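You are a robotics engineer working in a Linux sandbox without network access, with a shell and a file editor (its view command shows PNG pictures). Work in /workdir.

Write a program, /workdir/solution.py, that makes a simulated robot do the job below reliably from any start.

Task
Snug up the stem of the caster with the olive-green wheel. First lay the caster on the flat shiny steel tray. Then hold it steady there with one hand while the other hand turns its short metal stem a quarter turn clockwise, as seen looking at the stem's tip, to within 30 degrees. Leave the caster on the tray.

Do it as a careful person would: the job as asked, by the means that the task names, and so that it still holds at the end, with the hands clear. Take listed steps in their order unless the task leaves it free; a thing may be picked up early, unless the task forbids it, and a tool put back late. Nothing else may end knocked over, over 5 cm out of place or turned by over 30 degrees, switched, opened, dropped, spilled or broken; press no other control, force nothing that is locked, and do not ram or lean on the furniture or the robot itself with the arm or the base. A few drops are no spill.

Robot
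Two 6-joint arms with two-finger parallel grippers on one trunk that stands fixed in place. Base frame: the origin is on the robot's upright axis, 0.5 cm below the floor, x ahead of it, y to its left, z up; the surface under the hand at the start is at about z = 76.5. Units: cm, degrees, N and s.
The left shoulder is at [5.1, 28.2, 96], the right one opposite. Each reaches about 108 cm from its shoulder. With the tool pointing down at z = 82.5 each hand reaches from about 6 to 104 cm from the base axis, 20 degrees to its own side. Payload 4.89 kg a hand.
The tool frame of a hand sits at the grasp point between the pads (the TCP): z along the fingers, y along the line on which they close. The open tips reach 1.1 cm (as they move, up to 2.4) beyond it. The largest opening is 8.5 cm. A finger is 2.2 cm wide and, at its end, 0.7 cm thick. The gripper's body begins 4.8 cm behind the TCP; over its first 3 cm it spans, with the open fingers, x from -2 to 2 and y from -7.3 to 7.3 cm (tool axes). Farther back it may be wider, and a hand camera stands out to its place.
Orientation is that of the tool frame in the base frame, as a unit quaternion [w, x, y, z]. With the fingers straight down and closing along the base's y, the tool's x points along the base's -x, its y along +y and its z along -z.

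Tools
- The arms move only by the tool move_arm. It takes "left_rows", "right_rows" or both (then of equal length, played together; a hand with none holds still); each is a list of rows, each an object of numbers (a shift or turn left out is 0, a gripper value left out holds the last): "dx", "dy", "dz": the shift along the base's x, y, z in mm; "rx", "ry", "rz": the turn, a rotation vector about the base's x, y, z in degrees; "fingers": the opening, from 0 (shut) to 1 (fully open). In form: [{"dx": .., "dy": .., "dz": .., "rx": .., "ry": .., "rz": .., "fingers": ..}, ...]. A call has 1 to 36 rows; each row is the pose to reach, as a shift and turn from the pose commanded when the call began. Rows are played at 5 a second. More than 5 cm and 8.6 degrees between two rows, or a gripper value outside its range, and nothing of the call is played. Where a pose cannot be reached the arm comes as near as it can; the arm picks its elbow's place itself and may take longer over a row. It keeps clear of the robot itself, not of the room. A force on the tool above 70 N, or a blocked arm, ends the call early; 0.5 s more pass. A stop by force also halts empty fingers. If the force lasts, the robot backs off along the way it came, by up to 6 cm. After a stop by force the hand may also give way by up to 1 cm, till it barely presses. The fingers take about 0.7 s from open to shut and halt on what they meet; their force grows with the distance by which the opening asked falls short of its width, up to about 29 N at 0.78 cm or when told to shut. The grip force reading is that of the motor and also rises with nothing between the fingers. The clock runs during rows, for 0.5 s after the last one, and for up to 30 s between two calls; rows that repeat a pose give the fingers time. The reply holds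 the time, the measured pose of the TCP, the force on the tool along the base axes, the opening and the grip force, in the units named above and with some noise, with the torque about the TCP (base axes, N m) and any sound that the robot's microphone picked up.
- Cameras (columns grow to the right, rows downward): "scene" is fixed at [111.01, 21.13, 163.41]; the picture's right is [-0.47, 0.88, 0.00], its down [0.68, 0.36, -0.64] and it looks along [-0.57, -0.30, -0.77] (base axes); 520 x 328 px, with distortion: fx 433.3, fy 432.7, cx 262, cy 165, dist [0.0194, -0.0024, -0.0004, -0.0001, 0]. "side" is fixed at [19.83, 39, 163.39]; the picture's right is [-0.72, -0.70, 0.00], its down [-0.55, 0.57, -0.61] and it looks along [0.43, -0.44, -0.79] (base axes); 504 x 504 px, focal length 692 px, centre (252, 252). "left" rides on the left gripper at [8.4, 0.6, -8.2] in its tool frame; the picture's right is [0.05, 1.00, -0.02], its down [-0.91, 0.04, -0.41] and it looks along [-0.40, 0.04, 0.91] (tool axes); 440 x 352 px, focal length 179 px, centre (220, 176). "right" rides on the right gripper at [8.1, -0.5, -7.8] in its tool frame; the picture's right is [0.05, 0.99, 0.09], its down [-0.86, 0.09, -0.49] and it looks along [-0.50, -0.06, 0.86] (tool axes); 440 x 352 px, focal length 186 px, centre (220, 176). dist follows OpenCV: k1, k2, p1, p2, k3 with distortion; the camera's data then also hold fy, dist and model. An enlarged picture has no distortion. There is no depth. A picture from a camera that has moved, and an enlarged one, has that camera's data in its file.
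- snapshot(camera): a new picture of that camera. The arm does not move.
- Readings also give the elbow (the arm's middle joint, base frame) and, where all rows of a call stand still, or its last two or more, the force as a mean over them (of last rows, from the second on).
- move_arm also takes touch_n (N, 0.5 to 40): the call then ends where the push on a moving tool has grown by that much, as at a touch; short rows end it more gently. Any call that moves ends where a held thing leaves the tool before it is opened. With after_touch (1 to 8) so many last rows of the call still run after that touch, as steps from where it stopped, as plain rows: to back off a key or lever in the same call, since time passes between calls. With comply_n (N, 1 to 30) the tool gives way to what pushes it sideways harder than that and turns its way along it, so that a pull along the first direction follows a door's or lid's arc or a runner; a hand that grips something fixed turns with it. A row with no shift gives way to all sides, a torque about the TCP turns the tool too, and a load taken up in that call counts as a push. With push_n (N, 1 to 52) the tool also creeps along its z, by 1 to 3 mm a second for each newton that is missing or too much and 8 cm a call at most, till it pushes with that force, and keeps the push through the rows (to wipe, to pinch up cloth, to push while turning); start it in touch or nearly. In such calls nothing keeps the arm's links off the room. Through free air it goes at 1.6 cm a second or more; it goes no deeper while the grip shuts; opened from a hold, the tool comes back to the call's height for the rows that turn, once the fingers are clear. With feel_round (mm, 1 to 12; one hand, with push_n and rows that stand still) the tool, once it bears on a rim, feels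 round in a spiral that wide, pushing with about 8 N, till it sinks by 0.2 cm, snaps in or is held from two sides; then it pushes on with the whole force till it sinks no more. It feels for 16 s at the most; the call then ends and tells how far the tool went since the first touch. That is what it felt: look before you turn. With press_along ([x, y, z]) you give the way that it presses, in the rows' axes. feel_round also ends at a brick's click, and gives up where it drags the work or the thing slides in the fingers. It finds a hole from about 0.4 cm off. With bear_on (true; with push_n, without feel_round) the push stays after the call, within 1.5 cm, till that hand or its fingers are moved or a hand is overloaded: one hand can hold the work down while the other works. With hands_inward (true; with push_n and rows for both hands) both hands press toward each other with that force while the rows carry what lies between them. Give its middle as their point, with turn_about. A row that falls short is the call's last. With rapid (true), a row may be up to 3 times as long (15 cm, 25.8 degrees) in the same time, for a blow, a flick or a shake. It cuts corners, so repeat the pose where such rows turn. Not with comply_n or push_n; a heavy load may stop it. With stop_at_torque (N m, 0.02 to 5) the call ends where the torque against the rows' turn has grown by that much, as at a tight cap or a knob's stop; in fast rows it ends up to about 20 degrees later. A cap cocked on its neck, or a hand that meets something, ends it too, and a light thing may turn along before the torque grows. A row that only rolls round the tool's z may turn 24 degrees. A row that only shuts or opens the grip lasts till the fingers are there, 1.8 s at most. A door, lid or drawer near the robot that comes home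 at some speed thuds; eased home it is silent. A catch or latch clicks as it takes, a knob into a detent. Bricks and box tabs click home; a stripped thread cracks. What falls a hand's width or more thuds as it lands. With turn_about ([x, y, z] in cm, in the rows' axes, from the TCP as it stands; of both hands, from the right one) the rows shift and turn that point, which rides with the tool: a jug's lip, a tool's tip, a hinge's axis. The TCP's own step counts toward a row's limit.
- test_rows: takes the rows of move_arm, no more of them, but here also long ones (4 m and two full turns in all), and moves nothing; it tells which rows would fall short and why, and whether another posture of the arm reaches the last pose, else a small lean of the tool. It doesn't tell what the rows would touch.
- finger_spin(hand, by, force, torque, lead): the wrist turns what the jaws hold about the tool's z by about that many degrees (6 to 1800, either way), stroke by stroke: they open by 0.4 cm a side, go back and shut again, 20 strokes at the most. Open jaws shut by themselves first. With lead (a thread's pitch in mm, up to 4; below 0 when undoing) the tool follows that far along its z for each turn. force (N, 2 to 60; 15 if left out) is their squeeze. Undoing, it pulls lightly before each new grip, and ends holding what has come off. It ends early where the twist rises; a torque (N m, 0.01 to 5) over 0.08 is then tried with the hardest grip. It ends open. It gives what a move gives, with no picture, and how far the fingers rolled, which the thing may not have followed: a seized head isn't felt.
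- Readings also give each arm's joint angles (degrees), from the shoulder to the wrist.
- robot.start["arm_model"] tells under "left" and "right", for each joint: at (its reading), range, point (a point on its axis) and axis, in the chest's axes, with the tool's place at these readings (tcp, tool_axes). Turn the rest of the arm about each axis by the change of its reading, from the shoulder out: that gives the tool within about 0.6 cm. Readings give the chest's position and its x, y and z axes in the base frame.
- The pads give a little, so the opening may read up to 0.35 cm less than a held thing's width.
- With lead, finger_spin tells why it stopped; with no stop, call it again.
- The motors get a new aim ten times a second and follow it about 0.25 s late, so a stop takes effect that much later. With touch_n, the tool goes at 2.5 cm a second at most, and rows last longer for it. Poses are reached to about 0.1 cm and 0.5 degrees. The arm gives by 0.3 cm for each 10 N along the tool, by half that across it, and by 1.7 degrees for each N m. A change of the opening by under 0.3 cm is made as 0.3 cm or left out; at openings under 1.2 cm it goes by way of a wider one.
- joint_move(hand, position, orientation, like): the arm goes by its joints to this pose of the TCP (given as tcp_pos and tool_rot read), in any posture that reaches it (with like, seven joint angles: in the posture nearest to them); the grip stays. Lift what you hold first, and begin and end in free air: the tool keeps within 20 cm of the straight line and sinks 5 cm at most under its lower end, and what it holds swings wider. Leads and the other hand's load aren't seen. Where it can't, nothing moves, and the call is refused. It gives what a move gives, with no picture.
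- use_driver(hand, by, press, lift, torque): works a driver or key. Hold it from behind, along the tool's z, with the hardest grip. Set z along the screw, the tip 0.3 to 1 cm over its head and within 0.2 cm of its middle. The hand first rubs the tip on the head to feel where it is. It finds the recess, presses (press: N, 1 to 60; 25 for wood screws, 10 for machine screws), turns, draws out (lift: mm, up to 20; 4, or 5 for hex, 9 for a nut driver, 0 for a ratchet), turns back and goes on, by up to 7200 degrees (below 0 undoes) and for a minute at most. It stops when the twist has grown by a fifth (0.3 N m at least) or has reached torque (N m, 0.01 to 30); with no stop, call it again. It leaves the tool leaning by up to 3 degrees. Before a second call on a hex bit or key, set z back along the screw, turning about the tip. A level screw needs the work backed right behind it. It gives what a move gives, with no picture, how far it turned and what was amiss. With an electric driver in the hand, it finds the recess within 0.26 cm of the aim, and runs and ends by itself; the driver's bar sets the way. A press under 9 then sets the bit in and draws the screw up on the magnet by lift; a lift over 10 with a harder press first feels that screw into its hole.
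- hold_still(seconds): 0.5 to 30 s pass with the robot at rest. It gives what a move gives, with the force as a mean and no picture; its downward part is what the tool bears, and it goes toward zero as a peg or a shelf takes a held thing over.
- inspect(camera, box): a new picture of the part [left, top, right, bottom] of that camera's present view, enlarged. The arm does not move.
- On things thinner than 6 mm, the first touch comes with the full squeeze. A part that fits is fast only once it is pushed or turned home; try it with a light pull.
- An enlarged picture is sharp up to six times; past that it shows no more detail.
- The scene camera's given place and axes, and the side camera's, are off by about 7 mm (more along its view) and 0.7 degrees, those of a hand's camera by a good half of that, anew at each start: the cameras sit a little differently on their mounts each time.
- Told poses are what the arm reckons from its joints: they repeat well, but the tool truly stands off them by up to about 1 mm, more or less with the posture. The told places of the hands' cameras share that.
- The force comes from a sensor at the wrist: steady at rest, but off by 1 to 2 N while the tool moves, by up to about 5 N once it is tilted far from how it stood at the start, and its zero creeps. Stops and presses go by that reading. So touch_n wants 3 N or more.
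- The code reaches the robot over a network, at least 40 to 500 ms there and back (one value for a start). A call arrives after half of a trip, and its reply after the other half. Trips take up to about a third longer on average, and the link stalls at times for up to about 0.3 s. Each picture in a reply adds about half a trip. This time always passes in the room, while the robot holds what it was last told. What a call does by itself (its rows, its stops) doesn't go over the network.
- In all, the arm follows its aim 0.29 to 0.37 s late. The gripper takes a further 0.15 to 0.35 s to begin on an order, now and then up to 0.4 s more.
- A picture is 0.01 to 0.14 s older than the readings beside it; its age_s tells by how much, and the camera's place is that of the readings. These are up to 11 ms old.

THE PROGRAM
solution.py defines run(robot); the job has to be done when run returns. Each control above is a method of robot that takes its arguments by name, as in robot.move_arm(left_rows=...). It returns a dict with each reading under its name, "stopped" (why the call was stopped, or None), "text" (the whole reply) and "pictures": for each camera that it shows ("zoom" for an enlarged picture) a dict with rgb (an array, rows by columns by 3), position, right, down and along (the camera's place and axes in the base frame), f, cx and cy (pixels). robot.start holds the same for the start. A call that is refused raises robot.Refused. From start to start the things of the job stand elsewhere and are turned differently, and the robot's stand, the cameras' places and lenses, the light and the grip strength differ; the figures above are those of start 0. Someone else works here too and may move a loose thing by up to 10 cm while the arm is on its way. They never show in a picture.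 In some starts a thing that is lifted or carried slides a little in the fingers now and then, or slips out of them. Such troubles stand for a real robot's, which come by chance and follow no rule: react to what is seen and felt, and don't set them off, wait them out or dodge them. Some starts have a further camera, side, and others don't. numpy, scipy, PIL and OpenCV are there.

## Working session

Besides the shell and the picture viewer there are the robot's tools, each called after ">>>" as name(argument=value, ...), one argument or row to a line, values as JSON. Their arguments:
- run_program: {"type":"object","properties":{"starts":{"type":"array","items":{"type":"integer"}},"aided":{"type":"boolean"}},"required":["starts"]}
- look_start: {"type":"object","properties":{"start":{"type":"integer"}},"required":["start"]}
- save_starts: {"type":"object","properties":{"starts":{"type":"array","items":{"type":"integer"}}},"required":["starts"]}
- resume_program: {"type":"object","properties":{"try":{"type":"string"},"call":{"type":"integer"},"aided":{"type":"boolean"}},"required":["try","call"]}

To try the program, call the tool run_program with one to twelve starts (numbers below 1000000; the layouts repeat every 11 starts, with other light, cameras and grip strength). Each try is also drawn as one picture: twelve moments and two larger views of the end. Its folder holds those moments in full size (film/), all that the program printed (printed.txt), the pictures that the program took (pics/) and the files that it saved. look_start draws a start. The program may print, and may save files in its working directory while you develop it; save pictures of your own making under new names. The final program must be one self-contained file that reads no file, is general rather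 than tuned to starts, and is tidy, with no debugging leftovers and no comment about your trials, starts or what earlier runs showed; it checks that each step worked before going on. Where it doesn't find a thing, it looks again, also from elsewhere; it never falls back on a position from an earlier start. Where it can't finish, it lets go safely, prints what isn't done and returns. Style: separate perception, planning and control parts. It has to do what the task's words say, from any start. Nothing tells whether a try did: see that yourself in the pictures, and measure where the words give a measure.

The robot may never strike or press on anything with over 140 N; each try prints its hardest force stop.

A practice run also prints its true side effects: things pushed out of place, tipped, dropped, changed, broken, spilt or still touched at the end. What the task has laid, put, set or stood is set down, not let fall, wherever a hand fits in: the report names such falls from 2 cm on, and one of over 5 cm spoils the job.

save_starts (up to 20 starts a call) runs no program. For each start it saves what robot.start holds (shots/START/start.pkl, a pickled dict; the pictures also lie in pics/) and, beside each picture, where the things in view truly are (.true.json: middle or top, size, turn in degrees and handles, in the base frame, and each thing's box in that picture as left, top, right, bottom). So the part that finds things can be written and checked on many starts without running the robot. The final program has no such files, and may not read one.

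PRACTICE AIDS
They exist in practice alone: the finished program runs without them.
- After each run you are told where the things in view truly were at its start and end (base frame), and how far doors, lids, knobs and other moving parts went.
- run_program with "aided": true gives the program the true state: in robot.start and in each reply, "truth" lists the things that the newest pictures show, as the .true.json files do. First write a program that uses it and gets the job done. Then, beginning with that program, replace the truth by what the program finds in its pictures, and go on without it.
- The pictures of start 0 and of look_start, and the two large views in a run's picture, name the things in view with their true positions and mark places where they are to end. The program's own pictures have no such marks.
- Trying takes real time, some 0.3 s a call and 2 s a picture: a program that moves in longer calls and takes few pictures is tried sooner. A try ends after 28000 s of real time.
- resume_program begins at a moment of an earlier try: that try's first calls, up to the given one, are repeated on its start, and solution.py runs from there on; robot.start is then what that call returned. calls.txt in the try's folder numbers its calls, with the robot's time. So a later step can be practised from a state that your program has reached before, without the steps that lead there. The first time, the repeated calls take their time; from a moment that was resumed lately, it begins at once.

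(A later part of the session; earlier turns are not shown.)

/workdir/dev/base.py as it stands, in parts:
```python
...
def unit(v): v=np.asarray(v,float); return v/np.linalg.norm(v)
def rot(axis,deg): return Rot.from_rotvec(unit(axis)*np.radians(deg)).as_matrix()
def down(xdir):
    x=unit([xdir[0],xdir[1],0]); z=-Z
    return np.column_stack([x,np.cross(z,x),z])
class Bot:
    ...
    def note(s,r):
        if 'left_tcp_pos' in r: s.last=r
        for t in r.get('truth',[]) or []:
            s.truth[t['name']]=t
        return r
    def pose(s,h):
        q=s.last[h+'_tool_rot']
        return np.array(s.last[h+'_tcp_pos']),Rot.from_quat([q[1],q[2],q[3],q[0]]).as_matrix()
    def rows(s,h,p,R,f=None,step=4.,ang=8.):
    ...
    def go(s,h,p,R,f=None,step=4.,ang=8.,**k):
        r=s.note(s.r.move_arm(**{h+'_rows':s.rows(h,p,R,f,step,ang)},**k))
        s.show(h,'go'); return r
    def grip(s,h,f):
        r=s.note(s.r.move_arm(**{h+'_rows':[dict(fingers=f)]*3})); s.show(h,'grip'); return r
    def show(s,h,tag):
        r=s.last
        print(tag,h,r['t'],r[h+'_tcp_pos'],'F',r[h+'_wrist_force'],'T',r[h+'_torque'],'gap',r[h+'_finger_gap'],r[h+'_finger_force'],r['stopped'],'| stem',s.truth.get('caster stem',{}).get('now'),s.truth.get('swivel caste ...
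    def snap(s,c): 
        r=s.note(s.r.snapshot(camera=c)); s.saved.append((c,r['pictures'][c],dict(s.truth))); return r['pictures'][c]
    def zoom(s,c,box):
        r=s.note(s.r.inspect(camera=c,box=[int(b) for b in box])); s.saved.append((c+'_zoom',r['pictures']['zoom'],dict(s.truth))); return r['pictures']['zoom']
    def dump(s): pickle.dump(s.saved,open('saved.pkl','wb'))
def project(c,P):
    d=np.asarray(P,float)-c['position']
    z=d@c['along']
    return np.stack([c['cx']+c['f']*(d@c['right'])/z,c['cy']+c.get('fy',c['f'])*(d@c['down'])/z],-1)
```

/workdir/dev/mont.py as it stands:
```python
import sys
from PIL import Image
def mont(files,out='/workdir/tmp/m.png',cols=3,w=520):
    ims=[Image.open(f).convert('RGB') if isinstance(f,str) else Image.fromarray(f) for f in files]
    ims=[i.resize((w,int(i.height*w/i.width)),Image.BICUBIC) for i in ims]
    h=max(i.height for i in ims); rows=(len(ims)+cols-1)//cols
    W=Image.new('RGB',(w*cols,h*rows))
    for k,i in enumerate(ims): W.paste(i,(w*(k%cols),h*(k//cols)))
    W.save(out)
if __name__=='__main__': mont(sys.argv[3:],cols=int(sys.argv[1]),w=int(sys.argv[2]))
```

View /workdir/tmp/m.png

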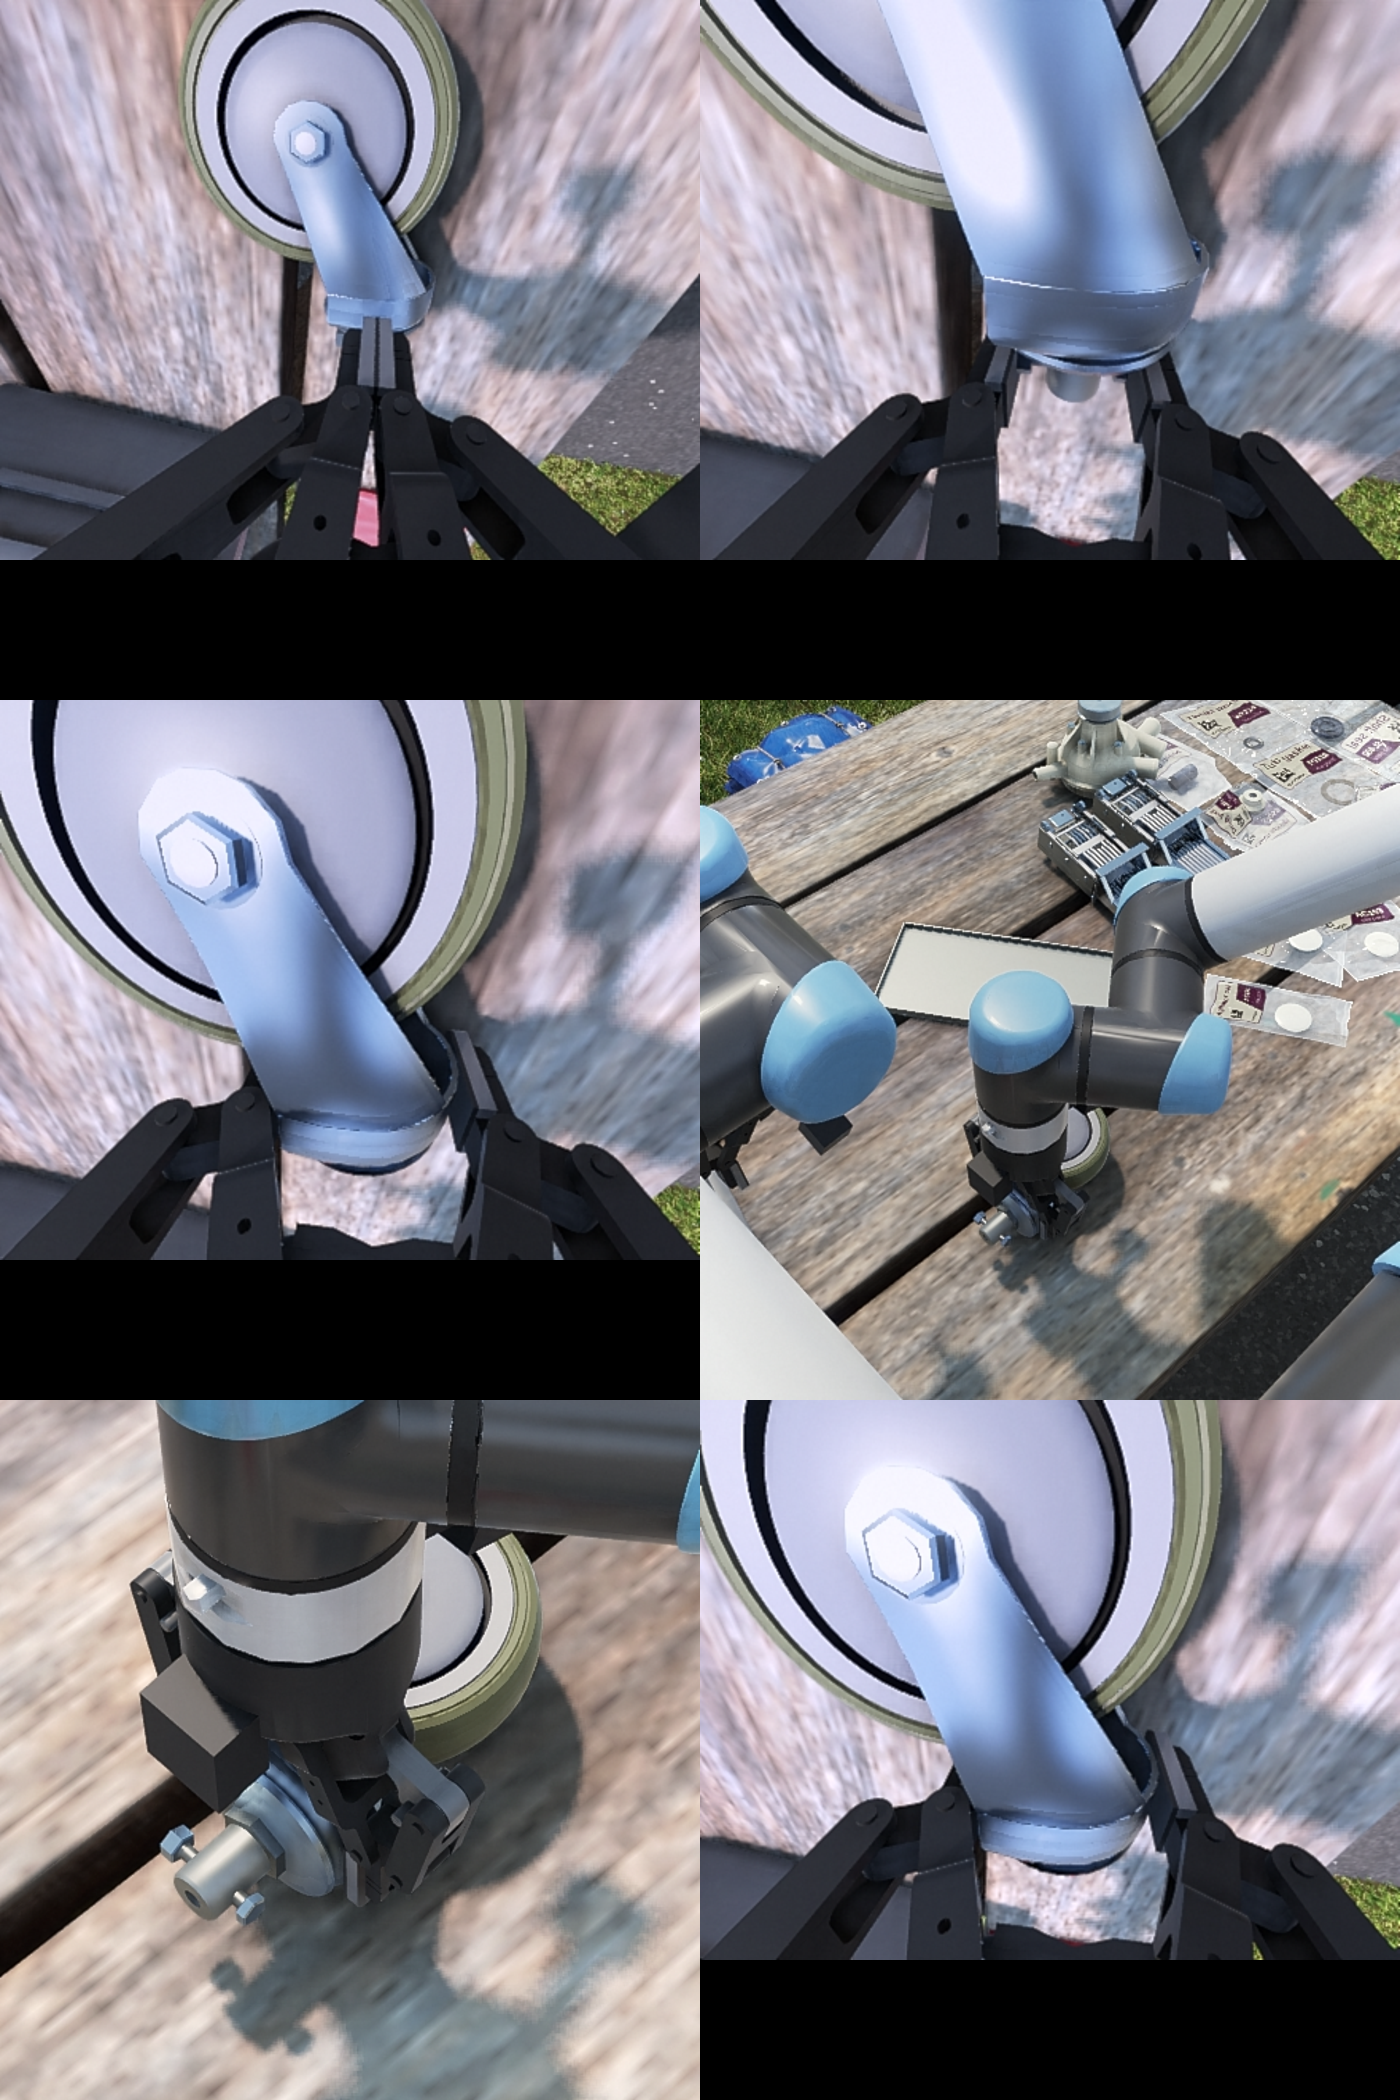

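```bash
cd /workdir; cat dev/base.py > solution.py; cat >> solution.py <<'E'
def tip(g): return 1.1+np.sqrt(5.75**2-(3.7-(8.5-g)/2)**2)-4.4
def run(robot):
    b=Bot(robot)
    def frame():
        W=np.array(b.truth['caster wheel']['centre']); a=unit(b.truth['caster stem']['axis']); a[2]=0; a=unit(a)
        return W,a,np.cross(Z,a)
    W,a,v=frame()
    P=lambda u,w,z: W+a*u+v*w+Z*z
    sc=robot.start['pictures']['scene']
    def see(p,half=45):
        u=project(sc,p); b.zoom('scene',[max(0,u[0]-half*1.5),max(0,u[1]-half),min(520,u[0]+half*1.5),min(328,u[1]+half)])
    # hand portrait
    p=np.array([62,-5,92.]); d=unit(p+Z*10-sc['position']); x=unit(np.cross(d,Z)); 
    if x[1]>0: x=-x
    z=unit(np.cross(x,d)); z*=-np.sign(z[2]); R=np.column_stack([x,np.cross(z,x),z])
    b.go('right',p,R); see(p-z*12,90)
    b.go('right',p,rot(z,90 if (rot(z,90)@x)[0]<0 else -90)@R); see(p-z*12,90)
    leg=rot(Z,27)@a; n=np.cross(Z,leg)
    lean=15
    R=rot(n,-lean)@down(-leg)
    G=W+leg*3+Z*1.75
    at=lambda h: G+Z*(h+1.1*np.sin(np.radians(lean)))-R[:,2]*tip(5.5)
    b.go('right',at(5),R,f=5.5/8.5)
    b.go('right',at(1),R)
    b.go('right',at(-1),R,touch_n=3,step=.15)
    print('touch at',b.pose('right')[0][2]-at(0)[2])
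    b.grip('right',0); b.snap('right'); b.show('right','held')
    lam=20
    def Rt(t): return rot(a,-t)@rot(v,lam)@down(a)
    B=P(11.6,3.15,0)
    def Pt(t,d): return B-Rt(t)[:,2]*d
    def arc(t0,t1,d,step=4,**k):
        p0,R0=b.pose('left')
        n=int(np.ceil(abs(t1-t0)/step)); rows=[]
        for i in range(1,n+1):
            t=t0+(t1-t0)*i/n
            rows.append(dict(zip(('dx','dy','dz','rx','ry','rz'),map(float,np.r_[(Pt(t,d)-Pt(t0,d))*10,-a*(t-t0)]))))
        b.note(robot.move_arm(left_rows=rows,**k)); 
    b.go('left',Pt(0,8),Rt(0),f=5.5/8.5); b.snap('left')
    b.go('left',Pt(0,1.5),Rt(0),touch_n=5)
    b.grip('left',0); see(B); b.show('left','g1')
    for t in (0,10,20,30):
        arc(t,t+10,1.5,step=2.5); 
        if t==30: see(B)
        b.show('left','arc'); b.show('right','arc')
    b.grip('left',5/8.5)
    b.go('left',Pt(40,6),Rt(40))
    arc(40,-45,6,step=8); b.show('left','back')
    b.grip('left',3.4/8.5); b.snap('left')
    b.go('left',Pt(-45,1.5),Rt(-45),touch_n=5)
    b.grip('left',0); see(B); b.show('left','g2')
    for t in (-45,-35,-25,-15,-5):
        arc(t,t+10,1.5,step=2.5); b.show('left','arc'); b.show('right','arc')
    b.grip('left',3.4/8.5)
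    b.go('left',Pt(5,8),Rt(5)); b.snap('left'); b.show('left','end'); see(B+Z*10,90)
    b.grip('right',6/8.5)
    b.go('right',at(6),R)
    b.dump()
E
python3 - <<'E'
import pickle,glob
for s in range(20):
    d=pickle.load(open(f'/workdir/shots/{s}/start.pkl','rb'))
    print(s,[(c,p['rgb'].shape[:2],p['f'],p.get('model'),list(map(float,p.get('dist',[])))) for c,p in d['pictures'].items()])
E
```

```text
0 [('scene', (328, 520), 433.3, 'radial', [0.0194, -0.0024, -0.0004, -0.0001, 0.0]), ('right', (352, 440), 186.3, None, []), ('left', (352, 440), 178.6, None, []), ('side', (504, 504), 692.4, None, [])]
1 [('scene', (328, 520), 379.5, 'radial', [-0.0099, -0.0101, -0.0007, 0.001, 0.0]), ('right', (352, 440), 212.5, None, []), ('left', (352, 440), 208.7, None, []), ('side', (504, 504), 692.4, None, [])]
2 [('scene', (328, 520), 360.8, 'radial', [0.0313, 0.0041, -0.0006, -0.0014, 0.0]), ('right', (352, 440), 194.0, None, []), ('left', (352, 440), 180.3, None, []), ('side', (504, 504), 692.4, None, [])]
3 [('scene', (328, 520), 368.2, 'radial', [-0.0129, -0.002, -0.0002, -0.0009, 0.0]), ('right', (352, 440), 186.3, None, []), ('left', (352, 440), 183.1, None, []), ('side', (504, 504), 692.4, None, [])]
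4 [('scene', (328, 520), 278.6, 'radial', [0.0213, -0.0103, 0.0007, -0.0007, 0.0]), ('right', (352, 440), 188.3, None, []), ('left', (352, 440), 192.8, None, []), ('side', (504, 504), 473.9, None, [])]
5 [('scene', (328, 520), 313.0, 'radial', [-0.0062, 0.0002, 0.0007, 0.0007, 0.0]), ('right', (352, 440), 219.9, None, []), ('left', (352, 440), 217.1, None, []), ('side', (504, 504), 692.4, None, [])]
6 [('scene', (328, 520), 336.6, 'radial', [0.0158, -0.0163, -0.0001, 0.0004, 0.0]), ('right', (352, 440), 199.0, None, []), ('left', (352, 440), 200.2, None, []), ('side', (504, 504), 692.4, None, [])]
7 [('scene', (328, 520), 318.6, 'radial', [-0.0213, 0.0094, 0.0002, -0.0012, 0.0]), ('right', (352, 440), 180.7, None, []), ('left', (352, 440), 195.7, None, []), ('side', (504, 504), 692.4, None, [])]
8 [('scene', (328, 520), 437.6, 'radial', [0.0362, -0.019, 0.0014, -0.0011, 0.0]), ('right', (352, 440), 185.2, None, []), ('left', (352, 440), 205.2, None, []), ('side', (504, 504), 563.7, None, [])]
9 [('scene', (328, 520), 450.9, 'radial', [-0.026, -0.0038, 0.0003, 0.0006, 0.0]), ('right', (352, 440), 205.2, None, []), ('left', (352, 440), 218.5, None, []), ('side', (504, 504), 692.4, None, [])]
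10 [('scene', (328, 520), 368.5, 'radial', [-0.0349, 0.0006, 0.0002, 0.0005, 0.0]), ('right', (352, 440), 206.3, None, []), ('left', (352, 440), 211.5, None, []), ('side', (504, 504), 692.4, None, [])]
11 [('scene', (328, 520), 412.2, 'radial', [-0.0326, 0.0015, 0.001, -0.0006, 0.0]), ('right', (352, 440), 216.1, None, []), ('left', (352, 440), 212.3, None, []), ('side', (504, 504), 692.4, None, [])]
12 [('scene', (328, 520), 410.0, 'radial', [-0.0171, 0.0022, 0.0002, 0.0012, 0.0]), ('right', (352, 440), 214.6, None, []), ('left', (352, 440), 176.3, None, []), ('side', (504, 504), 692.4, None, [])]
13 [('scene', (328, 520), 315.6, 'radial', [0.0353, -0.0085, -0.0017, 0.0001, 0.0]), ('right', (352, 440), 181.6, None, []), ('left', (352, 440), 181.1, None, []), ('side', (504, 504), 535.7, None, [])]
14 [('scene', (328, 520), 372.1, 'radial', [-0.0331, 0.0021, -0.0001, -0.0001, 0.0]), ('right', (352, 440), 192.7, None, []), ('left', (352, 440), 178.4, None, []), ('side', (504, 504), 692.4, None, [])]
15 [('scene', (328, 520), 442.0, 'radial', [-0.025, -0.0029, 0.0008, 0.0007, 0.0]), ('right', (352, 440), 180.4, None, []), ('left', (352, 440), 219.3, None, []), ('side', (504, 504), 430.4, None, [])]
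16 [('scene', (328, 520), 338.2, 'radial', [-0.0178, -0.0137, -0.0007, 0.0008, 0.0]), ('right', (352, 440), 187.6, None, []), ('left', (352, 440), 197.4, None, []), ('side', (504, 504), 692.4, None, [])]
17 [('scene', (328, 520), 446.4, 'radial', [0.032, -0.0202, -0.0005, -0.0005, 0.0]), ('right', (352, 440), 181.1, None, []), ('left', (352, 440), 220.1, None, []), ('side', (504, 504), 476.9, None, [])]
18 [('scene', (328, 520), 442.0, 'radial', [-0.0339, 0.0202, -0.0003, 0.0016, 0.0]), ('right', (352, 440), 192.2, None, []), ('left', (352, 440), 176.2, None, []), ('side', (504, 504), 465.3, None, [])]
19 [('scene', (328, 520), 417.0, 'radial', [0.0197, 0.0009, 0.0019, 0.0005, 0.0]), ('right', (352, 440), 218.5, None, []), ('left', (352, 440), 178.2, None, []), ('side', (504, 504), 692.4, None, [])]
```

>>> run_program(
  starts=[0],
  aided=true,
)

```text
start 0: the program ran to its end; ended at 63 s after 38 calls; force stops 0; side effects: none; picture: runs/004_start0/film.png
truly, at the start (base frame, cm): swivel caster middle [52.6, 5.4, 79.5], turned 1.0 degrees; steel tray inside top [76.9, -11.7, 76.7], turned 122.0 degrees; caster stem middle [51.8, 11.8, 79.5], turned to 0.0 degrees (shut 0.0, open 360.0); agitator cap bag middle [50.4, -31.0, 77.0], turned -85.0 degrees; agitator cap bag middle [55.4, -41.0, 77.0], turned -94.0 degrees; fifty cent push bar middle [74.5, -33.3, 78.4], slid to -0.0 (shut 0.0, open 5.8); fifty cent coin slide middle [78.3, -33.7, 79.7], turned -96.0 degrees; caster wheel middle [55.1, 1.8, 79.5], turned to -0.0 degrees (shut 0.0, open 360.0); sale box middle [78.5, 47.4, 82.5], turned -103.0 degrees; seventy-five cent push bar middle [73.7, -43.9, 78.4], slid to -0.0 (shut 0.0, open 5.8); steel tray middle [76.9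, -11.7, 77.0], turned 122.0 degrees; seventy-five cent coin slide middle [77.6, -44.1, 79.7], turned -93.0 degrees; microfibre cloth middle [48.2, 48.2, 76.8], its own corners [[38.1, 59.2, 76.8], [37.1, 38.8, 76.8], [57.6, 37.6, 76.8], [58.7, 58.0, 76.9]], 100% lying open; agitator cap bag middle [50.3, -50.4, 77.4], turned -105.0 degrees; clutch spring bag middle [67.8, -57.3, 77.5], turned -94.0 degrees; drive block bag middle [74.6, -57.4, 77.7], turned -94.0 degrees
truly, at the end (base frame, cm): swivel caster middle [52.6, 5.3, 79.5], turned 0.0 degrees; steel tray inside top [76.9, -11.7, 76.7], turned 122.0 degrees; caster stem middle [51.9, 11.8, 79.5], turned to -91.0 degrees (shut 0.0, open 360.0); caster wheel middle [55.1, 1.8, 79.5], turned to 2.4 degrees (shut 0.0, open 360.0); steel tray middle [76.9, -11.7, 77.0], turned 122.0 degrees; microfibre cloth middle [48.2, 48.2, 76.8], its own corners [[38.1, 59.2, 76.8], [37.1, 38.8, 76.8], [57.6, 37.6, 76.8], [58.7, 58.0, 76.9]], 100% lying open; agitator cap bag middle [50.4, -31.0, 77.0], turned -85.0 degrees; sale box middle [78.5, 47.4, 82.5], turned -103.0 degrees; fifty cent push bar middle [74.5, -33.3, 78.4], slid to -0.0 (shut 0.0, open 5.8)
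truly, parts that move: caster stem turns from 0 (shut) to 360 (open) degrees: 0 at the start, -91 to 0 on the way, -91 at the end; fifty cent push bar slides from 0 (shut) to 58 (open) mm: -0 at the start, -0 to -0 on the way, -0 at the end; caster wheel turns from 0 (shut) to 360 (open) degrees: -0 at the start, -0 to 2.5 on the way, 2.4 at the end; seventy-five cent push bar slides from 0 (shut) to 58 (open) mm: -0 at the start, -0 to -0 on the way, -0 at the end
t 42.5 [55.82, 15.45, 83.51] F [1.7, -1.3, -0.5] T [0.07, 0.26, -0.17] gap 3.4 0.0 None | stem -40.9 [52.6, 5.3, 79.5] 0.0 1
go left 45.4 [52.81, 13.93, 80.51] F [1.4, -1.7, -0.2] T [0.15, 0.21, -0.21] gap 3.4 0.0 None | stem -40.9 [52.6, 5.3, 79.5] 0.0 1
grip left 47.4 [52.8, 13.93, 80.52] F [2.0, -1.7, -0.5] T [0.13, 0.26, -0.2] gap 2.03 29.3 None | stem -41.0 [52.6, 5.3, 79.5] 0.0 1
g2 left 47.4 [52.8, 13.93, 80.52] F [2.0, -1.7, -0.5] T [0.13, 0.26, -0.2] gap 2.03 29.3 None | stem -41.0 [52.6, 5.3, 79.5] 0.0 1
arc left 49.4 [52.62, 13.93, 80.69] F [1.3, -1.4, 0.0] T [0.08, 0.32, -0.19] gap 2.03 28.4 None | stem -51.4 [52.6, 5.3, 79.5] 0.0 1
arc right 49.4 [54.06, 3.97, 83.56] F [1.0, 0.7, 6.5] T [0.09, 0.15, 0.0] gap 3.44 28.9 None | stem -51.4 [52.6, 5.3, 79.5] 0.0 1
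arc left 51.0 [52.39, 13.9, 80.82] F [0.6, -1.4, -0.1] T [-0.02, 0.21, -0.15] gap 2.03 29.1 None | stem -61.3 [52.6, 5.3, 79.5] 0.0 1
arc right 51.0 [54.05, 3.97, 83.56] F [0.3, 1.0, 5.9] T [0.08, 0.07, -0.06] gap 3.44 28.8 None | stem -61.3 [52.6, 5.3, 79.5] 0.0 1
arc left 52.7 [52.16, 13.93, 80.91] F [1.0, -1.4, 0.8] T [0.33, 0.17, -0.08] gap 2.03 28.8 None | stem -70.9 [52.6, 5.3, 79.5] 0.0 1
arc right 52.7 [54.05, 3.97, 83.56] F [0.3, 1.2, 7.4] T [-0.05, 0.2, 0.05] gap 3.44 28.5 None | stem -70.9 [52.6, 5.3, 79.5] 0.0 1
arc left 54.3 [51.89, 13.91, 80.95] F [-1.1, 0.0, 0.9] T [0.02, 0.08, -0.26] gap 2.03 29.3 None | stem -80.9 [52.6, 5.3, 79.5] 0.0 1
arc right 54.3 [54.05, 3.96, 83.56] F [1.3, 1.2, 5.6] T [0.04, 0.17, 0.03] gap 3.44 28.6 None | stem -80.9 [52.6, 5.3, 79.5] 0.0 1
arc left 56.0 [51.65, 13.91, 80.95] F [-0.8, -0.8, -0.3] T [-0.14, 0.12, -0.06] gap 2.03 29.1 None | stem -91.0 [52.6, 5.3, 79.5] 0.0 1
arc right 56.0 [54.06, 3.96, 83.56] F [0.5, 0.8, 5.4] T [0.2, 0.0, -0.11] gap 3.44 28.3 None | stem -91.0 [52.6, 5.3, 79.5] 0.0 1
grip left 57.9 [51.64, 13.91, 80.96] F [0.6, -1.2, 0.2] T [0.17, 0.11, -0.04] gap 3.4 0.1 None | stem -91.0 [52.6, 5.3, 79.5] 0.0 1
go left 59.1 [51.21, 16.14, 86.92] F [-0.4, -1.0, -0.2] T [0.13, -0.02, 0.02] gap 3.4 0.1 None | stem -91.0 [52.6, 5.3, 79.5] 0.0 1
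end left 59.1 [51.21, 16.14, 86.92] F [-0.4, -1.0, -0.2] T [0.13, -0.02, 0.02] gap 3.4 0.1 None | stem -91.0 [52.6, 5.3, 79.5] 0.0 1
grip right 61.9 [54.08, 3.97, 83.56] F [0.4, 0.3, -0.5] T [-0.03, 0.08, 0.0] gap 6.0 0.1 None | stem -91.0 [52.6, 5.3, 79.5] 0.0 0
go right 63.2 [53.82, 4.01, 89.14] F [0.2, -0.2, -0.9] T [0.05, 0.05, 0.0] gap 6.0 0.0 None | stem -91.0 [52.6, 5.3, 79.5] 0.0 0
```

```bash
cd /workdir; head -26 runs/004_start0/printed.txt;  python3 dev/mont.py 2 780 $(ls runs/004_start0/pics/*.png | tail -n +5 | grep zoom); cp tmp/m.png tmp/m2.png; python3 dev/mont.py 2 600 $(ls runs/004_start0/pics/*.png | tail -n +5 | grep -v zoom)
```

```text
go right 4.3 [61.97, -5.02, 92.0] F [0.4, -1.9, -1.2] T [0.29, -0.12, 0.21] gap 8.51 0.0 None | stem 0.0 [52.6, 5.4, 79.5] 1.0 0
go right 7.8 [62.01, -5.02, 91.98] F [0.4, -1.7, -1.6] T [0.27, -0.16, 0.19] gap 8.51 0.1 None | stem 0.0 [52.6, 5.4, 79.5] 1.0 0
go right 11.3 [53.95, 4.04, 88.5] F [0.2, -0.4, -0.8] T [0.08, 0.05, -0.02] gap 5.53 0.0 None | stem 0.0 [52.6, 5.4, 79.5] 1.0 0
go right 12.6 [53.95, 4.04, 84.42] F [0.1, 0.1, -0.1] T [-0.02, 0.03, 0.01] gap 5.53 0.0 None | stem 0.0 [52.6, 5.4, 79.5] 1.0 0
go right 15.4 [53.97, 3.98, 83.22] F [0.3, 0.3, 0.7] T [-0.04, 0.05, 0.02] gap 5.53 0.3 stopped in row 11 (right hand): the force on the tool changed by as much as was asked; the commanded pose now lies on the row's line, as far along as the tool got | stem 0.0 [52.6, 5.4, 79.5] 1.0 0
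touch at -0.25861247020829126
grip right 18.1 [54.05, 3.98, 83.56] F [-1.0, -0.2, 6.5] T [-0.02, 0.19, 0.01] gap 3.44 28.4 None | stem 0.0 [52.6, 5.3, 79.5] 0.0 0
held right 18.1 [54.05, 3.98, 83.56] F [-1.0, -0.2, 6.5] T [-0.02, 0.19, 0.01] gap 3.44 28.4 None | stem 0.0 [52.6, 5.3, 79.5] 0.0 0
go left 21.7 [51.8, 16.08, 87.03] F [0.3, -0.9, 1.0] T [0.17, 0.08, -0.04] gap 5.53 0.1 None | stem 0.0 [52.6, 5.3, 79.5] 0.0 0
go left 25.4 [51.84, 13.87, 80.87] F [0.0, -0.1, 0.2] T [0.02, 0.04, -0.02] gap 5.53 0.1 None | stem 0.0 [52.6, 5.3, 79.5] 0.0 0
grip left 27.2 [51.81, 13.87, 80.86] F [0.4, -0.6, 0.1] T [0.12, 0.02, -0.04] gap 4.24 28.4 None | stem -0.6 [52.6, 5.3, 79.5] 0.0 0
g1 left 27.2 [51.81, 13.87, 80.86] F [0.4, -0.6, 0.1] T [0.12, 0.02, -0.04] gap 4.24 28.4 None | stem -0.6 [52.6, 5.3, 79.5] 0.0 0
arc left 29.2 [51.59, 13.86, 80.86] F [-1.9, -0.3, 0.5] T [0.12, -0.02, 0.01] gap 4.24 28.6 None | stem -10.7 [52.6, 5.3, 79.5] 0.0 0
arc right 29.2 [54.08, 3.97, 83.56] F [0.2, 0.0, 6.1] T [-0.03, 0.23, 0.05] gap 3.44 28.6 None | stem -10.7 [52.6, 5.3, 79.5] 0.0 0
arc left 30.8 [51.37, 13.86, 80.8] F [-0.4, -0.2, 0.2] T [0.01, 0.0, 0.06] gap 4.24 28.4 None | stem -20.5 [52.6, 5.3, 79.5] 0.0 0
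arc right 30.8 [54.08, 3.97, 83.56] F [-1.0, -0.2, 6.6] T [0.0, 0.09, -0.02] gap 3.44 28.9 None | stem -20.5 [52.6, 5.3, 79.5] 0.0 0
arc left 32.5 [51.13, 13.89, 80.73] F [-1.8, -0.2, 0.7] T [-0.01, -0.03, 0.03] gap 4.24 28.8 None | stem -30.8 [52.6, 5.3, 79.5] 0.0 0
arc right 32.5 [54.08, 3.98, 83.56] F [-0.6, 0.0, 6.3] T [0.03, 0.14, -0.05] gap 3.44 28.8 None | stem -30.8 [52.6, 5.3, 79.5] 0.0 0
arc left 34.1 [50.92, 13.86, 80.56] F [-1.7, -0.8, 0.4] T [0.14, -0.01, 0.04] gap 4.24 28.9 None | stem -40.9 [52.6, 5.3, 79.5] 0.0 0
arc right 34.1 [54.08, 3.99, 83.56] F [0.1, 0.8, 6.0] T [-0.01, 0.24, -0.01] gap 3.44 28.7 None | stem -40.9 [52.6, 5.3, 79.5] 0.0 0
grip left 36.3 [50.91, 13.86, 80.56] F [-0.9, -0.3, 0.6] T [0.05, 0.0, 0.04] gap 5.0 0.0 None | stem -40.9 [52.6, 5.3, 79.5] 0.0 0
go left 37.5 [48.21, 15.41, 83.77] F [-0.5, -0.9, 0.6] T [0.1, 0.04, 0.08] gap 5.0 0.0 None | stem -40.9 [52.6, 5.3, 79.5] 0.0 1
back left 40.6 [55.83, 15.45, 83.49] F [1.6, -1.5, -0.4] T [0.1, 0.25, -0.18] gap 5.0 0.1 None | stem -40.9 [52.6, 5.3, 79.5] 0.0 1
grip left 42.5 [55.82, 15.45, 83.51] F [1.7, -1.3, -0.5] T [0.07, 0.26, -0.17] gap 3.4 0.0 None | stem -40.9 [52.6, 5.3, 79.5] 0.0 1
go left 45.4 [52.81, 13.93, 80.51] F [1.4, -1.7, -0.2] T [0.15, 0.21, -0.21] gap 3.4 0.0 None | stem -40.9 [52.6, 5.3, 79.5] 0.0 1
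grip left 47.4 [52.8, 13.93, 80.52] F [2.0, -1.7, -0.5] T [0.13, 0.26, -0.2] gap 2.03 29.3 None | stem -41.0 [52.6, 5.3, 79.5] 0.0 1
```

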